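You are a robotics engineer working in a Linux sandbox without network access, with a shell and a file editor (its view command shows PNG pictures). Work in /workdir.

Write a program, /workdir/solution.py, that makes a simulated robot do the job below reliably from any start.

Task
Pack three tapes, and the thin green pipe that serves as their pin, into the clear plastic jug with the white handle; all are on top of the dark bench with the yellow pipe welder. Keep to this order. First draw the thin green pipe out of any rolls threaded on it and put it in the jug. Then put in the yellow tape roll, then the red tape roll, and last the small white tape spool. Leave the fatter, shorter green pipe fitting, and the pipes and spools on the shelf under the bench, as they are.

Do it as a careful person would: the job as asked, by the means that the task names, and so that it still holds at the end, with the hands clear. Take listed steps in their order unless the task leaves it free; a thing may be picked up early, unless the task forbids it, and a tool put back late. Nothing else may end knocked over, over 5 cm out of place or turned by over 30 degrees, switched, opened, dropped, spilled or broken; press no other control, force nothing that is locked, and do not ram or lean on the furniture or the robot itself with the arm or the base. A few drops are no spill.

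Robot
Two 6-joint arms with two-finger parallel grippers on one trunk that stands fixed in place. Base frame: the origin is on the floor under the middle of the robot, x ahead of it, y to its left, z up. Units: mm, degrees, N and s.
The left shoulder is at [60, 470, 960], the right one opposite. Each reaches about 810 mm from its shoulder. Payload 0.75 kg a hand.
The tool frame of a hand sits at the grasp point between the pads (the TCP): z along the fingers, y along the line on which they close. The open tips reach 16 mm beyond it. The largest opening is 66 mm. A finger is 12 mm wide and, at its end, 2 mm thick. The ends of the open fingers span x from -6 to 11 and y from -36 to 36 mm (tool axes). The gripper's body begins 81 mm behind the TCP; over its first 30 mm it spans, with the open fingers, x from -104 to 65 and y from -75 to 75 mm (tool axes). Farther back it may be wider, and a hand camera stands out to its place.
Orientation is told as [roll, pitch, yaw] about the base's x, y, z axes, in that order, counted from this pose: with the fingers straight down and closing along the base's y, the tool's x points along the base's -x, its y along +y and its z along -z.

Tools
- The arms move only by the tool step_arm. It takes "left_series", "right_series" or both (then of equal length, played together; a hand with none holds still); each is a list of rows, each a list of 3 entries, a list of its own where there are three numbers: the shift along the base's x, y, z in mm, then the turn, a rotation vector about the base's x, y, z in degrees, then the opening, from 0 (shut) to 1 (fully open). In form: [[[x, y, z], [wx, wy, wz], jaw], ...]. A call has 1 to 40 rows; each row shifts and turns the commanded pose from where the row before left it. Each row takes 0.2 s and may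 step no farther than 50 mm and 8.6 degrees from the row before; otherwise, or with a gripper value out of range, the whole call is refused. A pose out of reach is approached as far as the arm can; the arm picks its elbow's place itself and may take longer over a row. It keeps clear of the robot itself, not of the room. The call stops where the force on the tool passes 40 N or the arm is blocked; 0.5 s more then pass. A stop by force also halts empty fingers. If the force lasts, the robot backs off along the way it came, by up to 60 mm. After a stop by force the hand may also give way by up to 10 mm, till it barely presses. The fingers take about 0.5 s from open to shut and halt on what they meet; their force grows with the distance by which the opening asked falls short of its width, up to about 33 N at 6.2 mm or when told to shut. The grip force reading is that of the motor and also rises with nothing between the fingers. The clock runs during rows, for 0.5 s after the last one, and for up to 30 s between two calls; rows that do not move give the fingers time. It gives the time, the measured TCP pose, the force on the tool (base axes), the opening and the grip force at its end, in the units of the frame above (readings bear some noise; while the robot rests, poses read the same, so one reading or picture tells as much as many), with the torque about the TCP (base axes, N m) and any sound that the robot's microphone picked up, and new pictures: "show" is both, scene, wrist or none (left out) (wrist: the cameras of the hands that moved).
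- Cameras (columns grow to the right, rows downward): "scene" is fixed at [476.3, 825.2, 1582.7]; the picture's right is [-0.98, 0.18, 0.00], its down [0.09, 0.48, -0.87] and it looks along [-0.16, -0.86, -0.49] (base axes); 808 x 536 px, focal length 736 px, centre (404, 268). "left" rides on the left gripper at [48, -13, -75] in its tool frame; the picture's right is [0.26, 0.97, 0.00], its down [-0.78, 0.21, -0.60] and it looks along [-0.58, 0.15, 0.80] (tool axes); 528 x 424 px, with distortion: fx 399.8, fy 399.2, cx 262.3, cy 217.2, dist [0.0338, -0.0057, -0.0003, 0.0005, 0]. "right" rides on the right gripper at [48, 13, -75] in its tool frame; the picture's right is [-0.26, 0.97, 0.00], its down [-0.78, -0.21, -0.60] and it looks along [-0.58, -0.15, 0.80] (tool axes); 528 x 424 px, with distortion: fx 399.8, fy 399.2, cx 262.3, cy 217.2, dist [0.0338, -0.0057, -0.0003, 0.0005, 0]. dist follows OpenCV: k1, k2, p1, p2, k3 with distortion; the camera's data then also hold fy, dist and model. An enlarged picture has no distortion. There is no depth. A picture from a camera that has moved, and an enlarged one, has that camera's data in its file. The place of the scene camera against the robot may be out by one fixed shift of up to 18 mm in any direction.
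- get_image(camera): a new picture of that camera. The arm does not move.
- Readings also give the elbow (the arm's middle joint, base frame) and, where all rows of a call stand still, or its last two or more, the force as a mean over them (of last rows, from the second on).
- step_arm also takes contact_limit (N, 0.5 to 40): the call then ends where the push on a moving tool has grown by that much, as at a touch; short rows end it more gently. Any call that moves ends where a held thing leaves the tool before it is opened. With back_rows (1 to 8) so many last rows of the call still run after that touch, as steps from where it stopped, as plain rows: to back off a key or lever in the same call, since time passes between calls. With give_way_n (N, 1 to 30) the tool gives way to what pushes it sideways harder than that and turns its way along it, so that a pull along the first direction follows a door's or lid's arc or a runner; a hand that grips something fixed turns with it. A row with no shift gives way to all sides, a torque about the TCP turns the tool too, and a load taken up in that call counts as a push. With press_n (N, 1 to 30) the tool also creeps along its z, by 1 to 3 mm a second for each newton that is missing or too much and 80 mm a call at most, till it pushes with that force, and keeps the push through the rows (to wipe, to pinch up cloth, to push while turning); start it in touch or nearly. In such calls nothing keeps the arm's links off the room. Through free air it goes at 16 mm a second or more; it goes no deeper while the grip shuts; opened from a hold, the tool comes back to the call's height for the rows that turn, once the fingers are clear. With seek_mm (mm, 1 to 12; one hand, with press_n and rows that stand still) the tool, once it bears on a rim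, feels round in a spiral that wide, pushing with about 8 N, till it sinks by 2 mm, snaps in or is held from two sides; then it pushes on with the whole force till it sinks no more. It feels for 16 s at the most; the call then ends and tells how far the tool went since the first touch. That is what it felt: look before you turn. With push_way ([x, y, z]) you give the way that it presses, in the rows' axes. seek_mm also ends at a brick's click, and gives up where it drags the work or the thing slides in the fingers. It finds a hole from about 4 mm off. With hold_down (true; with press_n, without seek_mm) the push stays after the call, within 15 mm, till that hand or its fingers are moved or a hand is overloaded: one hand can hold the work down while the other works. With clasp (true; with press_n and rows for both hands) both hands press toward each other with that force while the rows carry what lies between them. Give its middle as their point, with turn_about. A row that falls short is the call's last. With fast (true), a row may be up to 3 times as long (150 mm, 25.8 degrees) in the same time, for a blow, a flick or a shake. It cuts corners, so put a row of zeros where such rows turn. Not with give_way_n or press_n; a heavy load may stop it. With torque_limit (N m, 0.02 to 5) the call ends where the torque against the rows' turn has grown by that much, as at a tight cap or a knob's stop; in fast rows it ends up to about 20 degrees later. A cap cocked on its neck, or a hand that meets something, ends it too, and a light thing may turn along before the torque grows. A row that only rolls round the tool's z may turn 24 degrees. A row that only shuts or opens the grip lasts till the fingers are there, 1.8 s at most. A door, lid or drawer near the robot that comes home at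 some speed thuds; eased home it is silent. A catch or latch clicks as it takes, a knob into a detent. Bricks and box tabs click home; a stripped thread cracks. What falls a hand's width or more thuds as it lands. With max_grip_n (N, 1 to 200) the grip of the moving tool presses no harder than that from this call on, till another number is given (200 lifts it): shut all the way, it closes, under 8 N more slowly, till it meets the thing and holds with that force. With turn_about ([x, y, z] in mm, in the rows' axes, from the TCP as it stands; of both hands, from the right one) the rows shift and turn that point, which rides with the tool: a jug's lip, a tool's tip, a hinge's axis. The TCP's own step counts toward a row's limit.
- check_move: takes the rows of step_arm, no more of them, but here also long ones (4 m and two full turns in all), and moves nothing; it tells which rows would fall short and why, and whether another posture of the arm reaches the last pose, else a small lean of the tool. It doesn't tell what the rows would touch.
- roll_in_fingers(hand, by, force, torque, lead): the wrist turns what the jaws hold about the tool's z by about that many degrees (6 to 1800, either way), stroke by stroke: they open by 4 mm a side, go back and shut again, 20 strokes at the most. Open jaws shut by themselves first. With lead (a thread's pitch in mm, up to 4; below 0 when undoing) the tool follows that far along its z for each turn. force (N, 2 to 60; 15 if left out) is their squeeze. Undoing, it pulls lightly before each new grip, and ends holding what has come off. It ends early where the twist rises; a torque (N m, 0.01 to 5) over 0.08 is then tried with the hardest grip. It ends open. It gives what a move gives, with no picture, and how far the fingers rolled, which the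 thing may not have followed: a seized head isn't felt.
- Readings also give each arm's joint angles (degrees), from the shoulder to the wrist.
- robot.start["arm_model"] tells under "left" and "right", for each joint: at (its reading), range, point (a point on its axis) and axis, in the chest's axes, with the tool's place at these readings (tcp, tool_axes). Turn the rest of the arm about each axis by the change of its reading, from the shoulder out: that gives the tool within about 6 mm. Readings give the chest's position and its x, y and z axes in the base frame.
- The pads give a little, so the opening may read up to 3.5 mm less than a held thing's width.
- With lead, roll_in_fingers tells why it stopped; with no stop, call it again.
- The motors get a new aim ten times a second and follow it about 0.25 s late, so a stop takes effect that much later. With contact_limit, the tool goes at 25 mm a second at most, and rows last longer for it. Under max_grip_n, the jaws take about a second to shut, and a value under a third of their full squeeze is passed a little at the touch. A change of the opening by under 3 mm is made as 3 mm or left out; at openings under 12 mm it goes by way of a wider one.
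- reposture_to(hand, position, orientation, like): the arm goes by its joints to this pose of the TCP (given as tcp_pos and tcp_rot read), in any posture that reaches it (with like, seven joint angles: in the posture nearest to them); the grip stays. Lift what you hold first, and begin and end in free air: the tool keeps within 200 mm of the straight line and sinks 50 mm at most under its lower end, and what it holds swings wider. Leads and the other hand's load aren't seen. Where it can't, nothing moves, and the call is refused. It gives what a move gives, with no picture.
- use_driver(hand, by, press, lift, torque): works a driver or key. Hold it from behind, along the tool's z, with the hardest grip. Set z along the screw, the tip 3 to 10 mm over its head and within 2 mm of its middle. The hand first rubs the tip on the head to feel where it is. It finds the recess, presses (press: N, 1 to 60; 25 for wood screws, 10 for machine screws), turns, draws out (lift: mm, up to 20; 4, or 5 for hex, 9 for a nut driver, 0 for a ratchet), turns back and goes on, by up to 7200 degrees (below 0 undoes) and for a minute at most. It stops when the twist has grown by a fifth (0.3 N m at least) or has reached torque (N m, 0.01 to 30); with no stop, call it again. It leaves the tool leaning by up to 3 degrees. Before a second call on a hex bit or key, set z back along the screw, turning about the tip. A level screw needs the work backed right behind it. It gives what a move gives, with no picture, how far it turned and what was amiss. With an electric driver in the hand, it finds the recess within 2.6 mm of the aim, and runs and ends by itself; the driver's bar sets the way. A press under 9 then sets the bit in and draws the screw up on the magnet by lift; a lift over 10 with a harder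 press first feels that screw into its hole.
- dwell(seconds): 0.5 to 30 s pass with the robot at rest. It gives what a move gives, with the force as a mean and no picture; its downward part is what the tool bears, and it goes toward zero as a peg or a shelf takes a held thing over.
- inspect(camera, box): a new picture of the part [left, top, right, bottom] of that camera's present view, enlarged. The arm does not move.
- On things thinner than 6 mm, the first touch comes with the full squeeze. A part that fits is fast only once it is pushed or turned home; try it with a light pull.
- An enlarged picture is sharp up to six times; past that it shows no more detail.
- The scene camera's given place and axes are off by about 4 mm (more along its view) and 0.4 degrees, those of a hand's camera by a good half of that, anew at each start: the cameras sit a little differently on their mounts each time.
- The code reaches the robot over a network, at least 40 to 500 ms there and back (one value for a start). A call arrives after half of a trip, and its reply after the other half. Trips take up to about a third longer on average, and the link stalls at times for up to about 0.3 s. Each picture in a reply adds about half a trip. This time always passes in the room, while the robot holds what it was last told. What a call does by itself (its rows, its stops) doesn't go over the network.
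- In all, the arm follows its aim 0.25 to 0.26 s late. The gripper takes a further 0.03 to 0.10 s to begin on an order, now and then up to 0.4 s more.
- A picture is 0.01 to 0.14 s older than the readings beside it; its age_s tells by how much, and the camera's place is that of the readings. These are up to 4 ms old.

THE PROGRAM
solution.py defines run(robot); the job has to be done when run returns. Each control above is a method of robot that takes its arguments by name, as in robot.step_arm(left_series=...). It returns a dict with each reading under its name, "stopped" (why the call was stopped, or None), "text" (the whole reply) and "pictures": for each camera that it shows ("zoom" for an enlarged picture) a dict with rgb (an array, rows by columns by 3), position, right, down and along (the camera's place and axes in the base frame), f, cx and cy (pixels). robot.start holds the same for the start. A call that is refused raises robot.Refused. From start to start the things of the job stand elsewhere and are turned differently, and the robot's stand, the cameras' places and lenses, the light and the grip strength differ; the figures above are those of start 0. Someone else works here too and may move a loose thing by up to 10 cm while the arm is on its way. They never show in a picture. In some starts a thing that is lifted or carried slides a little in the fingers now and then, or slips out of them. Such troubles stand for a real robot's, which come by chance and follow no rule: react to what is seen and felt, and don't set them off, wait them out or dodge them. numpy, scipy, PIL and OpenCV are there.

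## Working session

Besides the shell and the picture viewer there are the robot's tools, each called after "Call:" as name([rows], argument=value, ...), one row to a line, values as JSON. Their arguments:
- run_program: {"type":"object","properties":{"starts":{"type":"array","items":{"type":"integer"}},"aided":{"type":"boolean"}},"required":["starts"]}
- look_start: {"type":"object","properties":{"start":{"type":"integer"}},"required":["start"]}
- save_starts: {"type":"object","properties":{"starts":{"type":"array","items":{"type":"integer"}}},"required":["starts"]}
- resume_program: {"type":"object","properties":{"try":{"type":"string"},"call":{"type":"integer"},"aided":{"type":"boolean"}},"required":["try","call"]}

Start 0 reads:
time_s: 0.0
left_tcp_pos: [300.8, 470.0, 1194.6]
left_tcp_rot: [0.0, 0.4, -0.1]
left_wrist_force: [-0.2, -0.1, 0.7]
left_moment: [0.0, 0.05, 0.0]
left_gripper_width: 65.9
left_grasp_force: 0.1
left_joint angles: [0.0, -16.5, 0.0, 80.9, 0.0, 116.1, -0.1]
left_elbow: [31.9, 470.2, 1265.1]
right_tcp_pos: [279.7, -218.0, 1197.9]
right_tcp_rot: [-0.4, 0.3, 0.0]
right_wrist_force: [-0.2, -0.3, -0.5]
right_moment: [-0.06, 0.03, -0.01]
right_gripper_width: 65.9
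right_grasp_force: 0.0
right_joint angles: [48.9, 2.2, 0.0, 59.9, 0.0, 118.4, 48.9]
right_elbow: [107.0, -416.1, 1256.9]
chest position: [0.0, -0.0, 960.0]
chest axes: [[1.0, 0.0, 0.0], [0.0, 1.0, 0.0], [0.0, 0.0, 1.0]]
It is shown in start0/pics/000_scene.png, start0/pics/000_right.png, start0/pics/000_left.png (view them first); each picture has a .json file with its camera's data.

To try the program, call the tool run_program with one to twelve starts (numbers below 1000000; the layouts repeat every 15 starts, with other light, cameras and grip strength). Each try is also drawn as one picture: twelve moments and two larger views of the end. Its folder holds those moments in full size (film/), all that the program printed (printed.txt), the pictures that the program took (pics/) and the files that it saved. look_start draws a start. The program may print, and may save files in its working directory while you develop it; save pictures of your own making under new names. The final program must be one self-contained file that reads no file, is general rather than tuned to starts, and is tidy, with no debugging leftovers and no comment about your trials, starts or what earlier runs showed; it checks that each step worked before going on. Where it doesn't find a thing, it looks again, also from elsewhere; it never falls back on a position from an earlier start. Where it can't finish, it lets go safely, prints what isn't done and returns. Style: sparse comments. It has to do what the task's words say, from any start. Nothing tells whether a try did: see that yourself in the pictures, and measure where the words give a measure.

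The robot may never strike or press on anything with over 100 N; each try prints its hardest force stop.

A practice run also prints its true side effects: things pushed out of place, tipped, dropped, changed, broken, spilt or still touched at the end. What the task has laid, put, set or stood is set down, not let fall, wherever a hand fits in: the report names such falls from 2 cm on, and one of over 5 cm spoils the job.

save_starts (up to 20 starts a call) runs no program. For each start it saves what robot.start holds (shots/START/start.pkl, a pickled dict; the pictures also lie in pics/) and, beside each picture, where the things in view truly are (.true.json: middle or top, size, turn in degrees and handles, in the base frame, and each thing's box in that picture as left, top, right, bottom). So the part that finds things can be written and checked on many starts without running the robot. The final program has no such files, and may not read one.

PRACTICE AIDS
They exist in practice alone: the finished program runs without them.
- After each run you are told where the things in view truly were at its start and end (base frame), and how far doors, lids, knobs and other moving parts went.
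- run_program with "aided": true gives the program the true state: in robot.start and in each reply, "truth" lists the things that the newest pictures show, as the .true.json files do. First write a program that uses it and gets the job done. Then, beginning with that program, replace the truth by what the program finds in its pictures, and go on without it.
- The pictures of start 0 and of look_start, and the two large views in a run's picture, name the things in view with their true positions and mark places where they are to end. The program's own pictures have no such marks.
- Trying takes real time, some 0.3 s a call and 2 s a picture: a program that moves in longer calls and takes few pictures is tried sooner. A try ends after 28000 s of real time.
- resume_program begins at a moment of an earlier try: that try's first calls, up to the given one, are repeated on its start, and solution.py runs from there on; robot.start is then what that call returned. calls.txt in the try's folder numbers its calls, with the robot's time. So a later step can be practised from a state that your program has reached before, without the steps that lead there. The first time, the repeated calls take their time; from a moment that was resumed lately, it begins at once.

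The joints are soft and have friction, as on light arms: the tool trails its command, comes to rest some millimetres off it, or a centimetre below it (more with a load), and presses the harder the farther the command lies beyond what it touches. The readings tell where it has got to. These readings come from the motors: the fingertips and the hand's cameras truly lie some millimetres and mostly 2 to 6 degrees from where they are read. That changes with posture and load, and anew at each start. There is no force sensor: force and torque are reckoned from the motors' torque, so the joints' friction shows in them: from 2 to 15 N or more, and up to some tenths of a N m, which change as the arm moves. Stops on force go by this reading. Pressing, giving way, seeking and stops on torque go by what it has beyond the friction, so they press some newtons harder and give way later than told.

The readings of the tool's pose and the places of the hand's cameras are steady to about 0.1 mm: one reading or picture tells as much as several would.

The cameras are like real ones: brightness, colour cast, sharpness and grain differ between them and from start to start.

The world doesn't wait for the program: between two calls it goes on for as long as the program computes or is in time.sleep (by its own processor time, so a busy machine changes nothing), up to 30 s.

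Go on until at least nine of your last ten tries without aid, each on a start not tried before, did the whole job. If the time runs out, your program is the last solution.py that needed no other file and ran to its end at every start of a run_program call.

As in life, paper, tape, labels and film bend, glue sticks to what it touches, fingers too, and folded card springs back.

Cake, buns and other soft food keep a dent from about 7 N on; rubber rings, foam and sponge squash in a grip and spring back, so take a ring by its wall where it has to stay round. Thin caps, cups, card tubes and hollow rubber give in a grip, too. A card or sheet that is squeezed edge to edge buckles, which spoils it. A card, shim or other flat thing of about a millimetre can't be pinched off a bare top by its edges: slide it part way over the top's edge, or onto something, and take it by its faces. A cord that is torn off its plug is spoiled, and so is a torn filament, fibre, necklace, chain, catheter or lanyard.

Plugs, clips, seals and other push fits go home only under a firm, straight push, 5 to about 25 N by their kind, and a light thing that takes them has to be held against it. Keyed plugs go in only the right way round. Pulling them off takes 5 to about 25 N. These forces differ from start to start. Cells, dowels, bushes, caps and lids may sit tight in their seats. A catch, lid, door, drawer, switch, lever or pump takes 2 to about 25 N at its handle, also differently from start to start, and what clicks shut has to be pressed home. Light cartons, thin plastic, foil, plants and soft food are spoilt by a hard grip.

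```bash
cd /workdir; ls -laR . | head -50; nproc; free -g; python3 -c "import numpy, scipy, cv2, PIL; print(numpy.__version__, scipy.__version__, cv2.__version__, PIL.__version__)"; pip list 2>/dev/null
```

```text
.:
total 16
drwxr-xr-x  4 agent agent 4096 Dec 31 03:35 .
drwxr-xr-x 22 root  root  4096 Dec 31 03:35 ..
drwxr-xr-x  2 agent agent 4096 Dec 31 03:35 pics
drwxr-xr-x  3 agent agent 4096 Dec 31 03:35 start0

./pics:
total 8
drwxr-xr-x 2 agent agent 4096 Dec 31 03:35 .
drwxr-xr-x 4 agent agent 4096 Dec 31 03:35 ..

./start0:
total 12
drwxr-xr-x 3 agent agent 4096 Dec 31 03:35 .
drwxr-xr-x 4 agent agent 4096 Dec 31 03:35 ..
drwxr-xr-x 2 agent agent 4096 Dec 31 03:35 pics

./start0/pics:
total 1120
drwxr-xr-x 2 agent agent   4096 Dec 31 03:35 .
drwxr-xr-x 3 agent agent   4096 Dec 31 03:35 ..
-rw-r--r-- 1 agent agent    271 Jan  1  1970 000_left.json
-rw-r--r-- 1 agent agent 236812 Jan  1  1970 000_left.png
-rw-r--r-- 1 agent agent    276 Jan  1  1970 000_right.json
-rw-r--r-- 1 agent agent 283676 Jan  1  1970 000_right.png
-rw-r--r-- 1 agent agent    195 Jan  1  1970 000_scene.json
-rw-r--r-- 1 agent agent 599250 Jan  1  1970 000_scene.png
2
               total        used        free      shared  buff/cache   available
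Mem:               3           0           3           0           0           3
Swap:              0           0           0
2.3.5 1.16.1 4.12.0 12.3.0
```

View /workdir/start0/pics/000_scene.png

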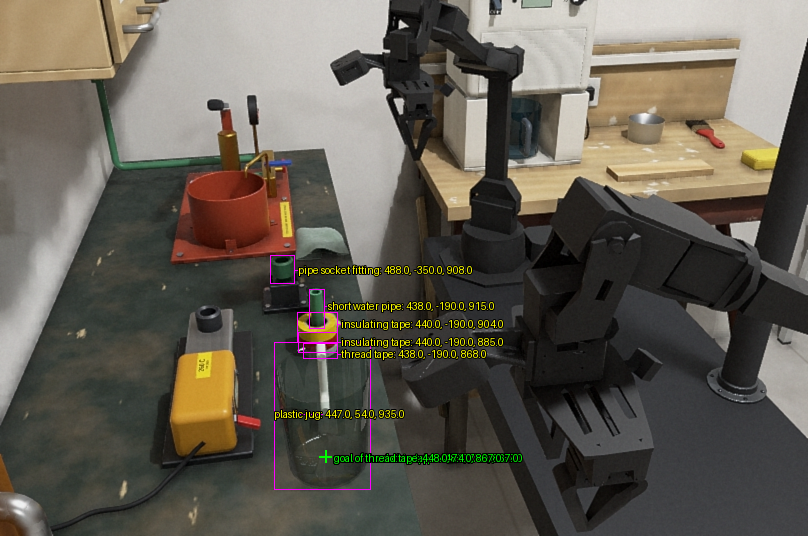

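View /workdir/start0/pics/000_right.png

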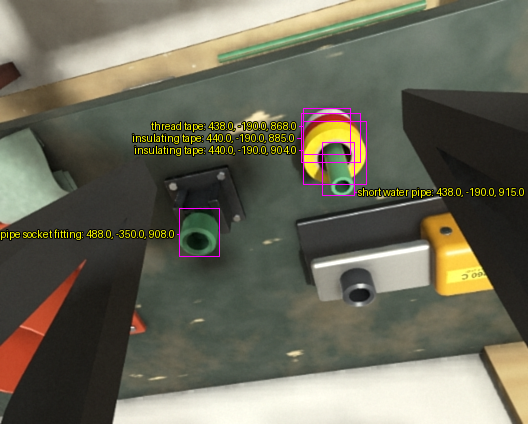

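View /workdir/start0/pics/000_left.png

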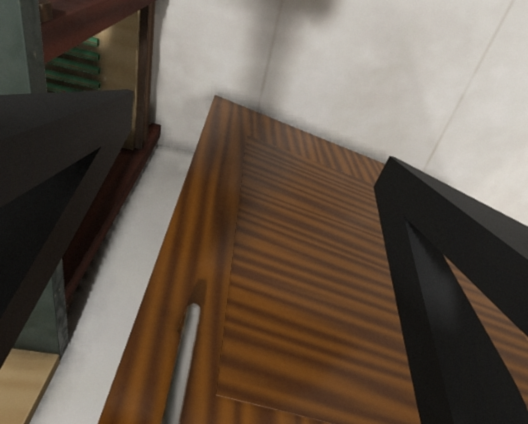

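Call:
save_starts(starts=[0,1,2,3,4,5,6,7,8,9,10,11,12,13,14,15,16,17,18,19])

```text
shots/0: start.pkl, pics/000_scene.true.json, pics/000_right.true.json, pics/000_left.true.json
shots/1: start.pkl, pics/000_scene.true.json, pics/000_right.true.json, pics/000_left.true.json
shots/2: start.pkl, pics/000_scene.true.json, pics/000_right.true.json, pics/000_left.true.json
shots/3: start.pkl, pics/000_scene.true.json, pics/000_right.true.json, pics/000_left.true.json
shots/4: start.pkl, pics/000_scene.true.json, pics/000_right.true.json, pics/000_left.true.json
shots/5: start.pkl, pics/000_scene.true.json, pics/000_right.true.json, pics/000_left.true.json
shots/6: start.pkl, pics/000_scene.true.json, pics/000_right.true.json, pics/000_left.true.json
shots/7: start.pkl, pics/000_scene.true.json, pics/000_right.true.json, pics/000_left.true.json
shots/8: start.pkl, pics/000_scene.true.json, pics/000_right.true.json, pics/000_left.true.json
shots/9: start.pkl, pics/000_scene.true.json, pics/000_right.true.json, pics/000_left.true.json
shots/10: start.pkl, pics/000_scene.true.json, pics/000_right.true.json, pics/000_left.true.json
shots/11: start.pkl, pics/000_scene.true.json, pics/000_right.true.json, pics/000_left.true.json
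shots/12: start.pkl, pics/000_scene.true.json, pics/000_right.true.json, pics/000_left.true.json
shots/13: start.pkl, pics/000_scene.true.json, pics/000_right.true.json, pics/000_left.true.json
shots/14: start.pkl, pics/000_scene.true.json, pics/000_right.true.json, pics/000_left.true.json
shots/15: start.pkl, pics/000_scene.true.json, pics/000_right.true.json, pics/000_left.true.json
shots/16: start.pkl, pics/000_scene.true.json, pics/000_right.true.json, pics/000_left.true.json
shots/17: start.pkl, pics/000_scene.true.json, pics/000_right.true.json, pics/000_left.true.json
shots/18: start.pkl, pics/000_scene.true.json, pics/000_right.true.json, pics/000_left.true.json
shots/19: start.pkl, pics/000_scene.true.json, pics/000_right.true.json, pics/000_left.true.json
```

```bash
cd /workdir; cat start0/pics/*.json; ls -R shots | head -40
```

```text
{"position": [253.7, 457.2, 1270.6], "right": [-0.2546, 0.9671, 0.0021], "down": [0.78, 0.204, 0.5916], "along": [0.5717, 0.1522, -0.8062], "f": 399.8, "cx": 262.3, "cy": 217.2, "fy": 399.2, "dist": [0.0338, -0.0057, -0.0003, 0.0005, 0], "model": "radial", "age_s": 0.03}{"position": [232.2, -205.5, 1273.3], "right": [0.2558, 0.9666, -0.007], "down": [0.7787, -0.2018, 0.5941], "along": [0.573, -0.1574, -0.8043], "f": 399.8, "cx": 262.3, "cy": 217.2, "fy": 399.2, "dist": [0.0338, -0.0057, -0.0003, 0.0005, 0], "model": "radial", "age_s": 0.026}{"position": [476.3, 825.2, 1582.7], "right": [-0.9838, 0.179, 0.0], "down": [0.0871, 0.4786, -0.8737], "along": [-0.1564, -0.8596, -0.4865], "f": 736.3, "cx": 404.0, "cy": 268.0, "age_s": 0.111}shots:
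0
1
10
11
12
13
14
15
16
17
18
19
2
3
4
5
6
7
8
9

shots/0:
pics
start.pkl

shots/0/pics:
000_left.json
000_left.png
000_left.true.json
000_right.json
000_right.png
000_right.true.json
000_scene.json
000_scene.png
000_scene.true.json

shots/1:
pics
start.pkl
```

```bash
cd /workdir; cat shots/0/pics/000_scene.true.json; echo; python3 -c "
import pickle
s=pickle.load(open('shots/0/start.pkl','rb'))
for k,v in s.items():
    if k=='pictures':
        for c,p in v.items(): print(c,{kk:(vv if kk!='rgb' else vv.shape) for kk,vv in p.items()})
    else: print(repr(k),v)
"
```

```text
{"time_s": 0.0, "things": [{"name": "short water pipe", "centre": [438.0, -190.0, 915.0], "size": [20.0, 20.0, 110.0], "yaw": -90.0, "tilt": 0, "foot_top_z": [860.0, 970.0], "box": [309, 289, 324, 328]}, {"name": "plastic jug", "centre": [447.0, 54.0, 935.0], "size": [161.0, 117.0, 150.0], "yaw": -93.0, "tilt": 0, "foot_top_z": [860.0, 1010.0], "handles": [[444.0, -18.0, 945.0]], "box": [274, 342, 370, 489]}, {"name": "insulating tape", "centre": [440.0, -190.0, 904.0], "size": [62.0, 62.0, 19.0], "yaw": 90.0, "tilt": 0, "foot_top_z": [895.0, 914.0], "box": [297, 312, 337, 342]}, {"name": "insulating tape", "centre": [440.0, -190.0, 885.0], "size": [62.0, 62.0, 19.0], "yaw": 90.0, "tilt": 0, "foot_top_z": [876.0, 895.0], "box": [298, 332, 337, 352]}, {"name": "thread tape", "centre": [438.0, -190.0, 868.0], "size": [56.0, 56.0, 16.0], "yaw": 90.0, "tilt": 0, "foot_top_z": [860.0, 876.0], "box": [303, 343, 337, 358]}, {"name": "pipe socket fitting", "centre": [488.0, -350.0, 908.0], "size": [40.0, 40.0, 76.0], "yaw": -90.0, "tilt": 0, "foot_top_z": [870.0, 946.0], "box": [270, 255, 294, 283]}]}
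'stopped' None
'text' time_s: 0.0
left_tcp_pos: [300.8, 470.0, 1194.6]
left_tcp_rot: [0.0, 0.4, -0.1]
left_wrist_force: [-0.2, -0.1, 0.7]
left_moment: [0.0, 0.05, 0.0]
left_gripper_width: 65.9
left_grasp_force: 0.1
left_joint angles: [0.0, -16.5, 0.0, 80.9, 0.0, 116.1, -0.1]
left_elbow: [31.9, 470.2, 1265.1]
right_tcp_pos: [279.7, -218.0, 1197.9]
right_tcp_rot: [-0.4, 0.3, 0.0]
right_wrist_force: [-0.2, -0.3, -0.5]
right_moment: [-0.06, 0.03, -0.01]
right_gripper_width: 65.9
right_grasp_force: 0.0
right_joint angles: [48.9, 2.2, 0.0, 59.9, 0.0, 118.4, 48.9]
right_elbow: [107.0, -416.1, 1256.9]
chest position: [0.0, -0.0, 960.0]
chest axes: [[1.0, 0.0, 0.0], [0.0, 1.0, 0.0], [0.0, 0.0, 1.0]]
'time_s' 0.0
'left_tcp_pos' [300.8, 470.0, 1194.6]
'left_tcp_rot' [0.0, 0.4, -0.1]
'left_wrist_force' [-0.2, -0.1, 0.7]
'left_moment' [0.0, 0.05, 0.0]
'left_gripper_width' 65.9
'left_grasp_force' 0.1
'left_joint angles' [0.0, -16.5, 0.0, 80.9, 0.0, 116.1, -0.1]
'left_elbow' [31.9, 470.2, 1265.1]
'right_tcp_pos' [279.7, -218.0, 1197.9]
'right_tcp_rot' [-0.4, 0.3, 0.0]
'right_wrist_force' [-0.2, -0.3, -0.5]
'right_moment' [-0.06, 0.03, -0.01]
'right_gripper_width' 65.9
'right_grasp_force' 0.0
'right_joint angles' [48.9, 2.2, 0.0, 59.9, 0.0, 118.4, 48.9]
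'right_elbow' [107.0, -416.1, 1256.9]
'chest position' [0.0, -0.0, 960.0]
'chest axes' [[1.0, 0.0, 0.0], [0.0, 1.0, 0.0], [0.0, 0.0, 1.0]]
scene {'position': array([ 476.3,  825.2, 1582.7]), 'right': array([-0.9838,  0.179 ,  0.    ]), 'down': array([ 0.0871,  0.4786, -0.8737]), 'along': array([-0.1564, -0.8596, -0.4865]), 'f': 736.3, 'cx': 404.0, 'cy': 268.0, 'age_s': 0.111, 'rgb': (536, 808, 3)}
right {'position': array([ 232.2, -205.5, 1273.3]), 'right': array([ 0.2558,  0.9666, -0.007 ]), 'down': array([ 0.7787, -0.2018,  0.5941]), 'along': array([ 0.573 , -0.1574, -0.8043]), 'f': 399.8, 'cx': 262.3, 'cy': 217.2, 'fy': 399.2, 'dist': array([ 0.0338, -0.0057, -0.0003,  0.0005,  0.    ]), 'model': 'radial', 'age_s': 0.026, 'rgb': (424, 528, 3)}
left {'position': array([ 253.7,  457.2, 1270.6]), 'right': array([-0.2546,  0.9671,  0.0021]), 'down': array([0.78  , 0.204 , 0.5916]), 'along': array([ 0.5717,  0.1522, -0.8062]), 'f': 399.8, 'cx': 262.3, 'cy': 217.2, 'fy': 399.2, 'dist': array([ 0.0338, -0.0057, -0.0003,  0.0005,  0.    ]), 'model': 'radial', 'age_s': 0.03, 'rgb': (424, 528, 3)}
'arm_model' {'left': {'at': [0.01, -16.5, 0.0, 80.87, -0.01, 116.08, -0.11], 'range': [[-175.0, 175.0], [-104.0, 70.0], [0.0, 0.0], [2.0, 178.0], [-175.0, 175.0], [-105.0, 126.0], [-175.0, 175.0]], 'point': [[60.0, 470.0, -48.1], [60.0, 470.0, 0.0], [60.0, 470.0, 0.0], [31.9, 470.0, 304.6], [212.2, 470.0, 391.1], [302.4, 470.0, 434.3], [301.6, 470.0, 329.6]], 'axis': [[0.0, 0.0, -1.0], [0.0002, 1.0, 0.0], [0.0, 0.0, 0.0], [0.0002, 1.0, 0.0], [-0.9016, 0.0001, -0.4326], [0.0001, 1.0, 0.0001], [0.0079, -0.0001, 1.0]], 'slides': [False, False, False, False, False, False, False], 'tcp': [300.9, 470.0, 234.6], 'tool_axes': [[-1.0, 0.0012, 0.0071], [0.0012, 1.0, 0.0001], [-0.0071, 0.0001, -1.0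]]}, 'right': {'at': [48.93, 2.2, 0.0, 59.93, 0.04, 118.38, 48.89], 'range': [[-175.0, 175.0], [-104.0, 70.0], [0.0, 0.0], [2.0, 178.0], [-175.0, 175.0], [-105.0, 126.0], [-175.0, 175.0]], 'point': [[60.0, -470.0, -48.0], [60.0, -470.0, 0.0], [60.0, -470.0, 0.0], [106.7, -416.4, 297.5], [222.8, -283.1, 391.0], [280.9, -216.5, 437.7], [280.2, -217.2, 333.0]], 'axis': [[0.0, 0.0, 1.0], [-0.7539, 0.6569, 0.0], [0.0, 0.0, 0.0], [-0.7539, 0.6569, 0.0], [0.5807, 0.6665, 0.4675], [-0.7541, 0.6567, 0.0006], [-0.0063, -0.0063, -1.0]], 'slides': [False, False, False, False, False, False, False], 'tcp': [279.7, -217.8, 238.0], 'tool_axes': [[-1.0, -0.0003, 0.0055], [-0.0004, 1.0, -0.0063], [-0.0055, -0.0063, -1.0]]}}
```

```bash
cd /workdir; mkdir -p tmp; python3 -c "
from PIL import Image
for g in range(4):
    im=Image.new('RGB',(808*2,536*2))
    for i in range(4):
        s=g*4+i
        im.paste(Image.open(f'shots/{s}/pics/000_scene.png'),((i%2)*808,(i//2)*536))
    im.save(f'tmp/scene{g}.png')
"
```

```text
(no output)
```

View /workdir/tmp/scene0.png

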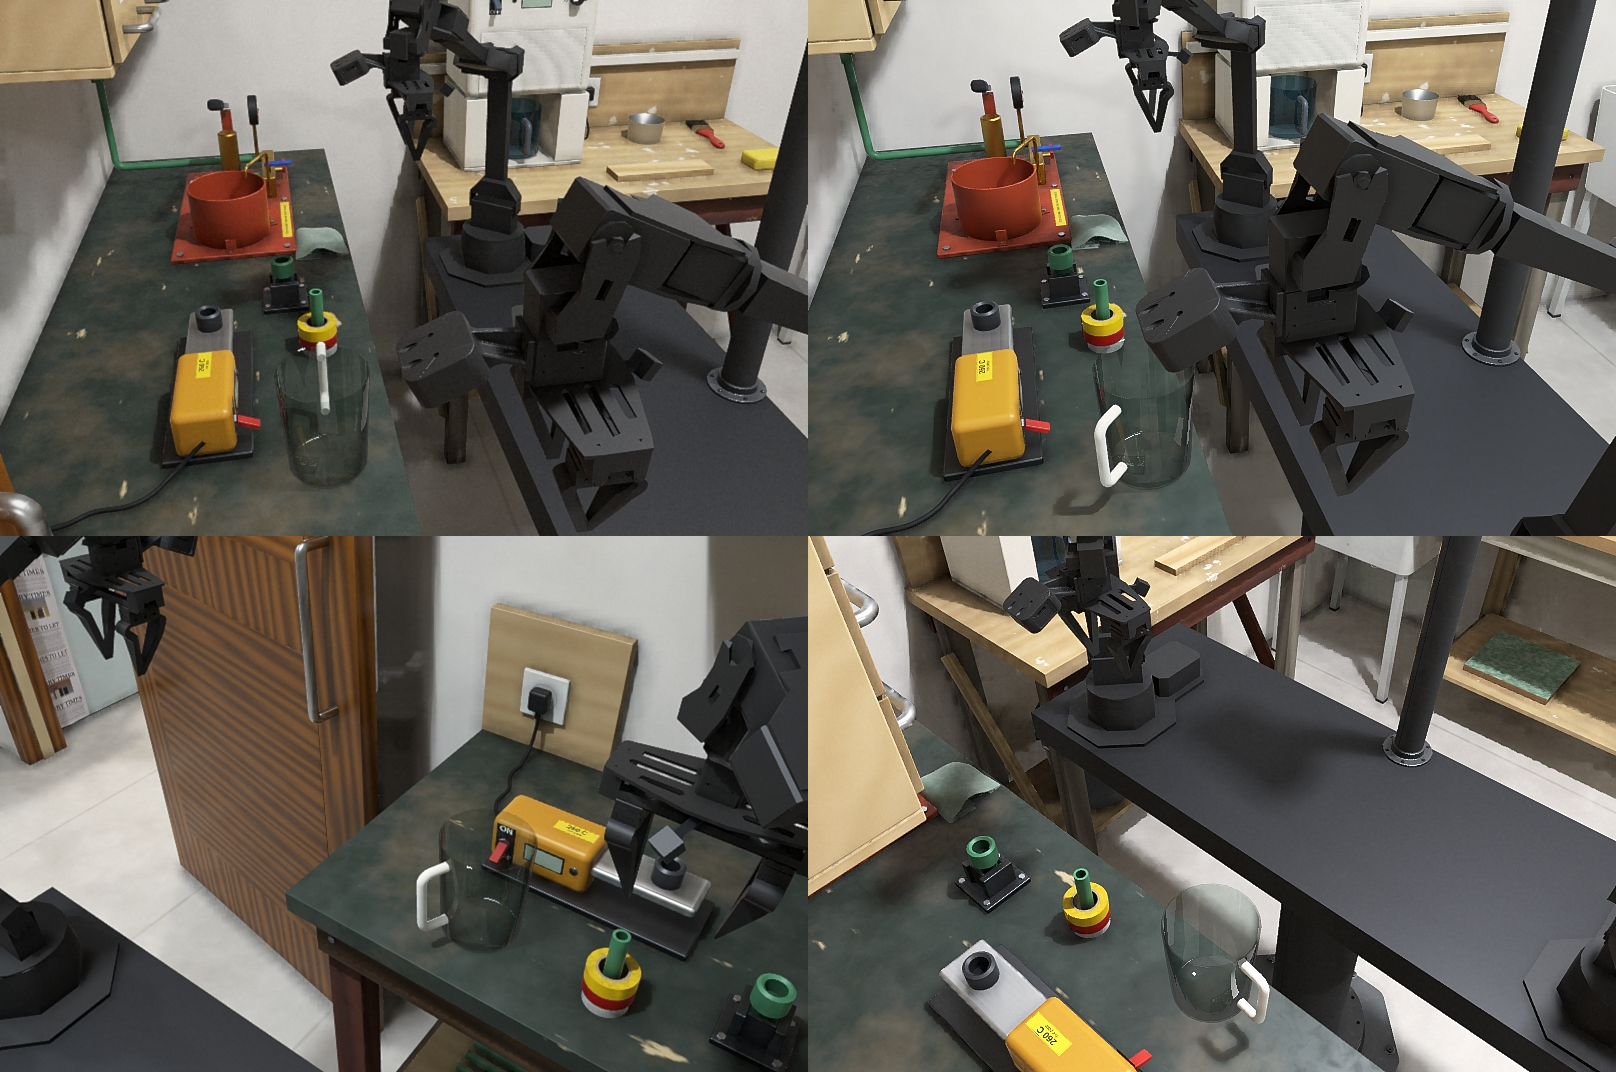

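View /workdir/tmp/scene1.png

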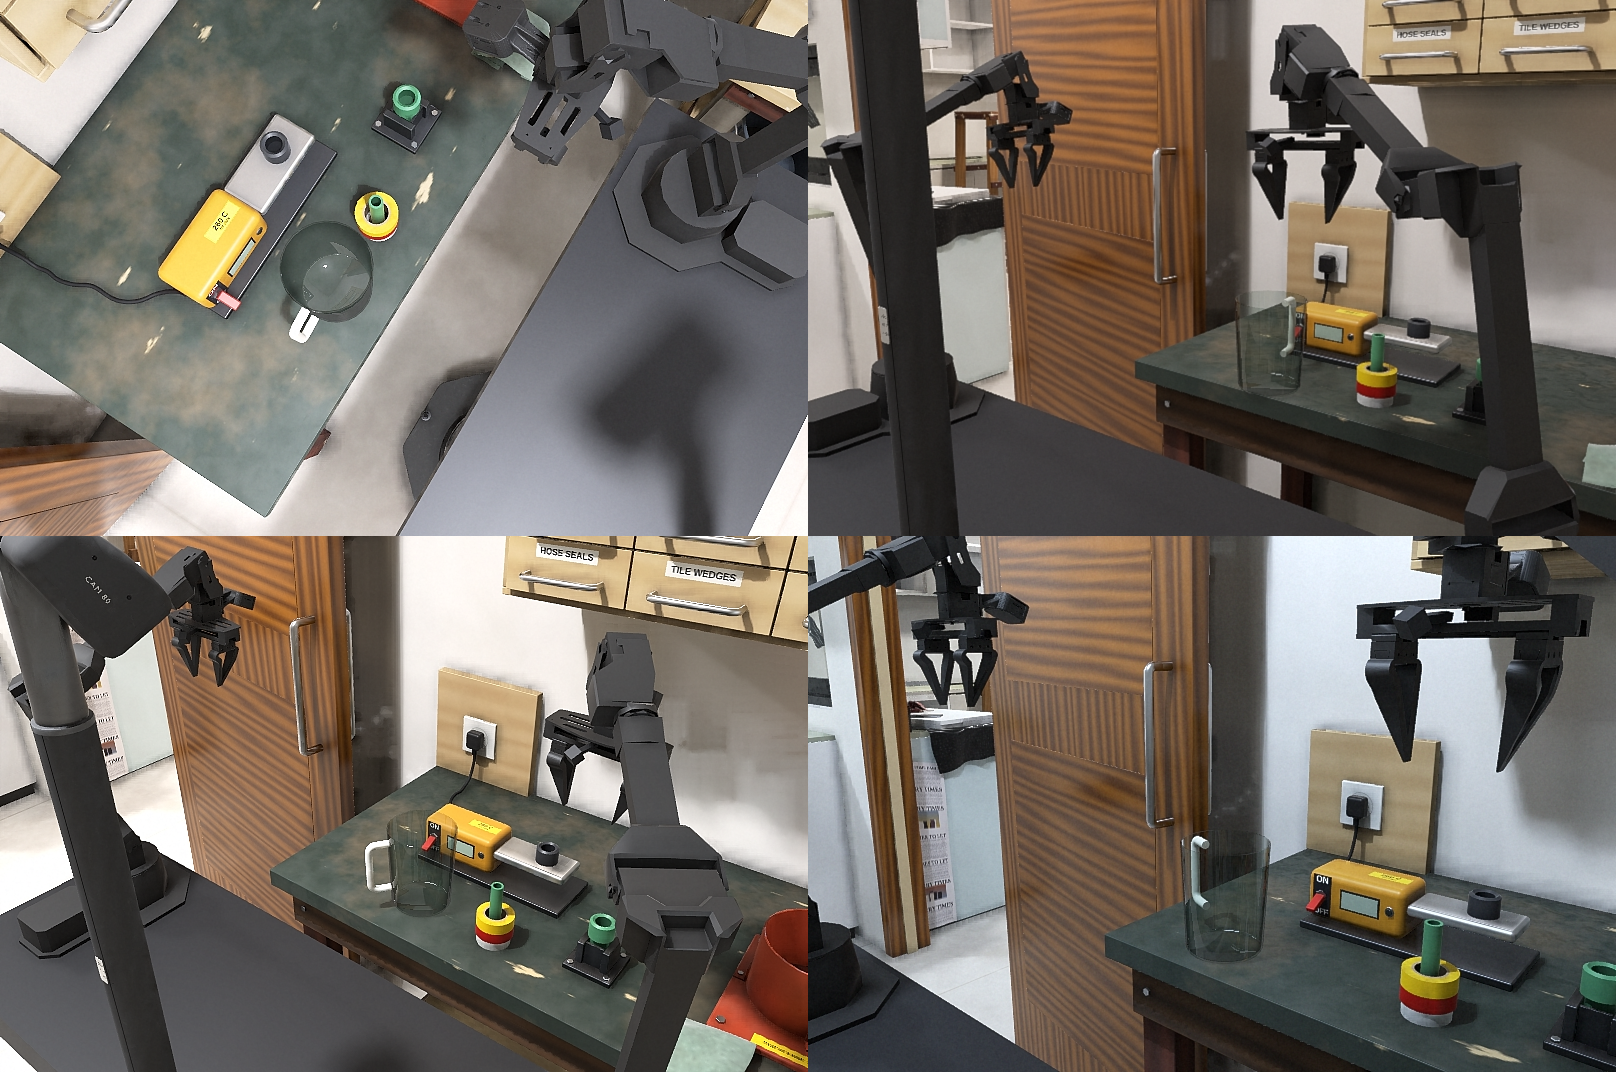

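View /workdir/tmp/scene2.png

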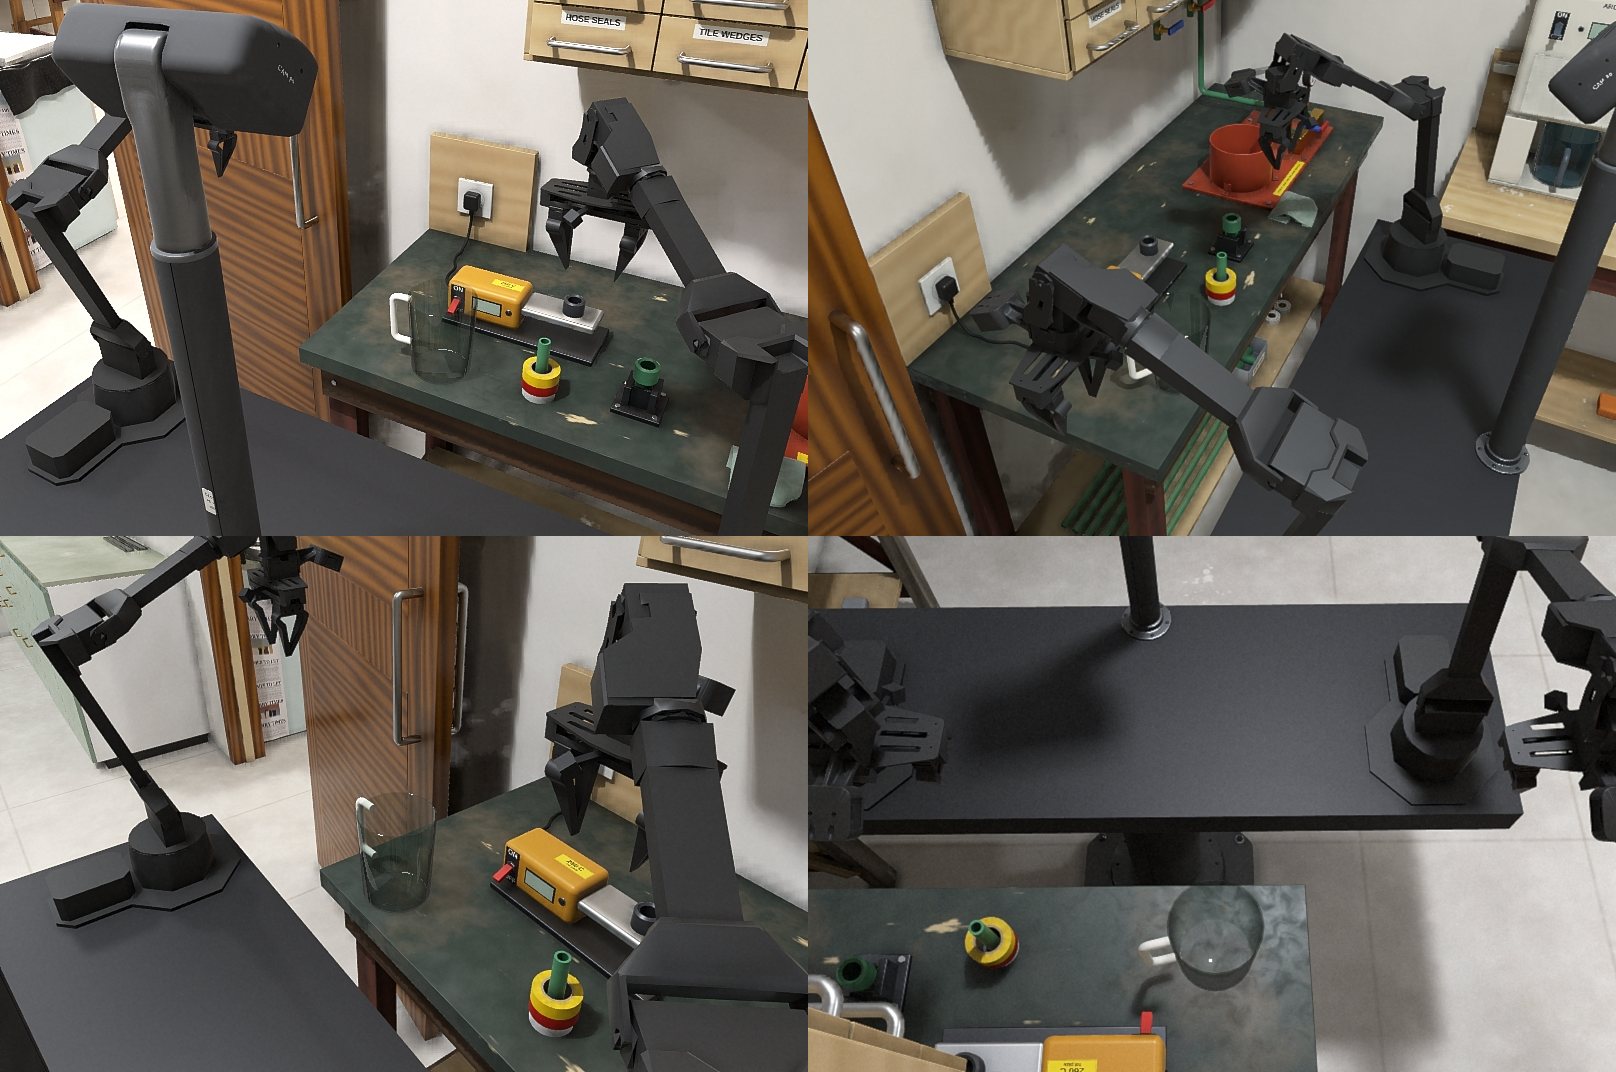

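View /workdir/tmp/scene3.png

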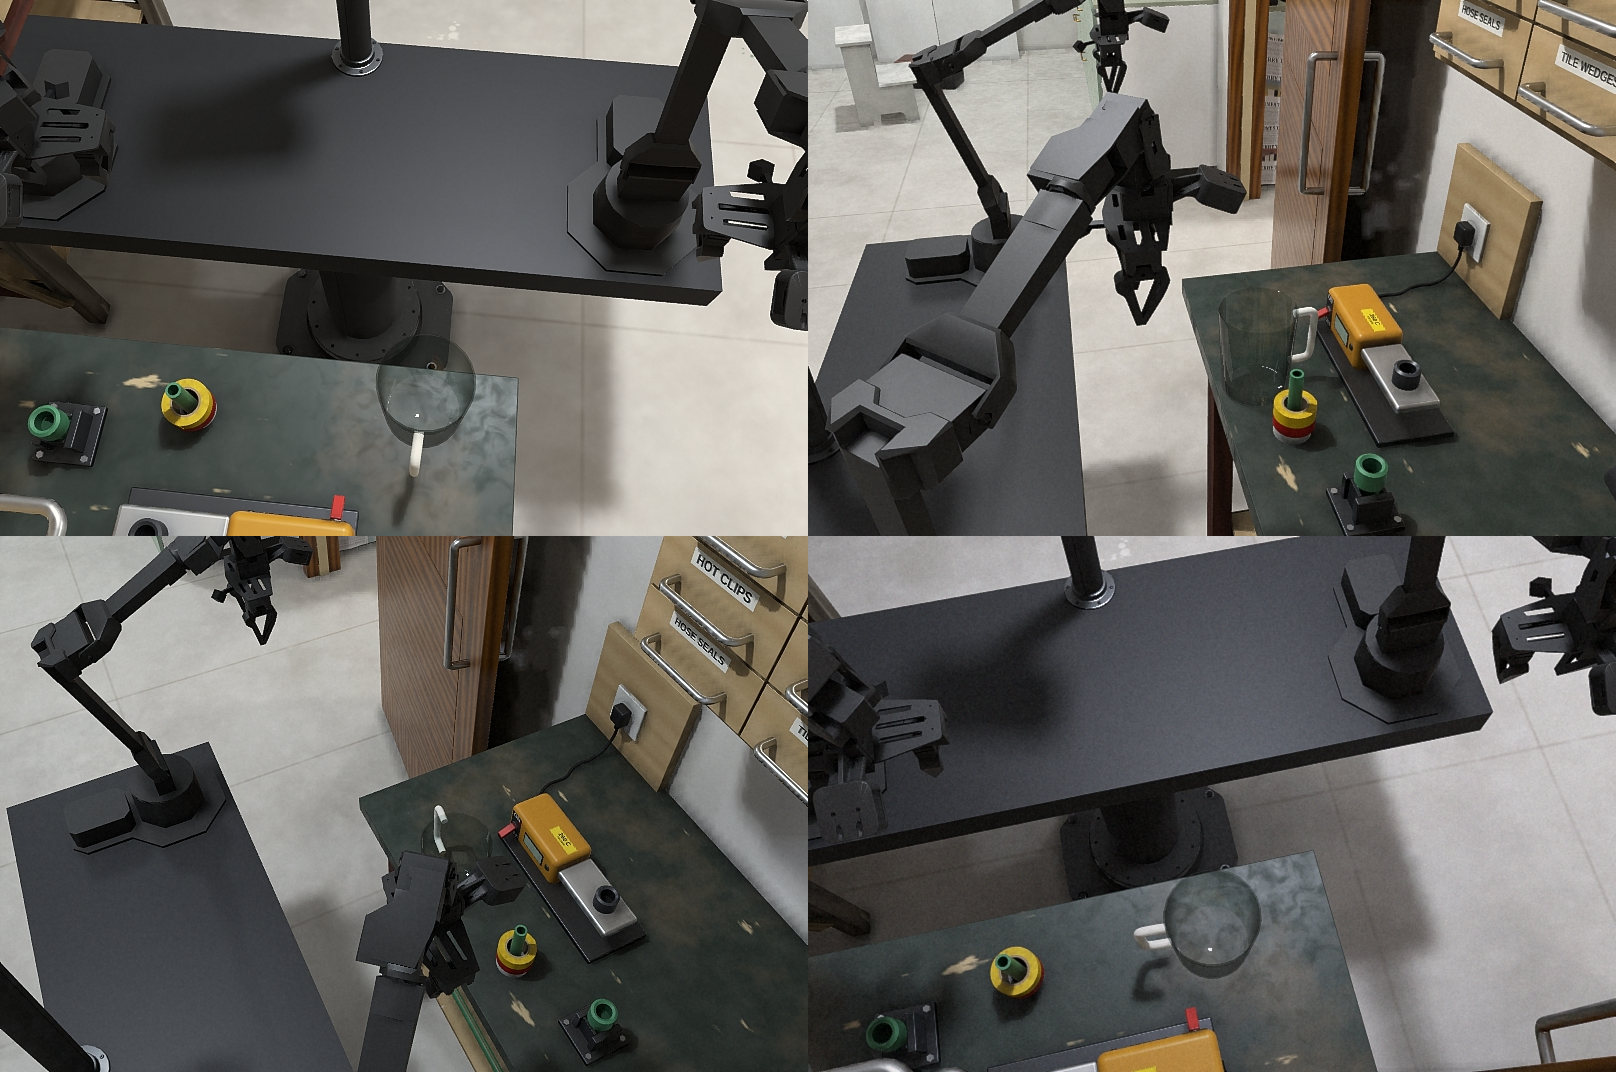

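```bash
cd /workdir; python3 -c "
import json,pickle
for s in range(20):
    st=pickle.load(open(f'shots/{s}/start.pkl','rb'))
    print('---',s,'L',st['left_tcp_pos'],'R',st['right_tcp_pos'],st['right_tcp_rot'],'chest',st['chest position'],'cam',st['pictures']['scene']['position'],st['pictures']['scene']['along'],st['pictures']['scene']['f'])
    seen={}
    for c in ['scene','right','left']:
        for t in json.load(open(f'shots/{s}/pics/000_{c}.true.json'))['things']:
            seen.setdefault((t['name'],tuple(t['centre'])),[t,[]])[1].append(c[0])
    for (n,c),(t,cs) in seen.items():
        print('  ',n,c,t['size'],t['yaw'],t['tilt'],t.get('handles',''),''.join(cs))
"
```

```text
--- 0 L [300.8, 470.0, 1194.6] R [279.7, -218.0, 1197.9] [-0.4, 0.3, 0.0] chest [0.0, -0.0, 960.0] cam [ 476.3  825.2 1582.7] [-0.1564 -0.8596 -0.4865] 736.3
   short water pipe (438.0, -190.0, 915.0) [20.0, 20.0, 110.0] -90.0 0  srl
   plastic jug (447.0, 54.0, 935.0) [161.0, 117.0, 150.0] -93.0 0 [[444.0, -18.0, 945.0]] srl
   insulating tape (440.0, -190.0, 904.0) [62.0, 62.0, 19.0] 90.0 0  srl
   insulating tape (440.0, -190.0, 885.0) [62.0, 62.0, 19.0] 90.0 0  srl
   thread tape (438.0, -190.0, 868.0) [56.0, 56.0, 16.0] 90.0 0  srl
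   pipe socket fitting (488.0, -350.0, 908.0) [40.0, 40.0, 76.0] -90.0 0  srl
--- 1 L [301.2, 469.8, 1194.5] R [288.0, -206.8, 1197.7] [-0.4, 0.3, 0.1] chest [0.2, -0.2, 960.0] cam [ 462.4  800.9 1552.2] [-0.2204 -0.8372 -0.5005] 736.3
   short water pipe (388.0, -140.0, 915.0) [20.0, 20.0, 110.0] -90.0 0  srl
   plastic jug (382.0, 140.0, 935.0) [161.0, 117.0, 150.0] 48.0 0 [[430.0, 194.0, 945.0]] srl
   insulating tape (390.0, -140.0, 904.0) [62.0, 62.0, 19.0] 90.0 0  srl
   insulating tape (390.0, -140.0, 885.0) [62.0, 62.0, 19.0] 90.0 0  srl
   thread tape (388.0, -140.0, 868.0) [56.0, 56.0, 16.0] 90.0 0  srl
   pipe socket fitting (438.0, -300.0, 908.0) [40.0, 40.0, 76.0] -90.0 0  srlTraceback (most recent call last):
  File "<string>", line 11, in <module>
    print('  ',n,c,t['size'],t['yaw'],t['tilt'],t.get('handles',''),''.join(cs))
                   ~^^^^^^^^
KeyError: 'size'
```

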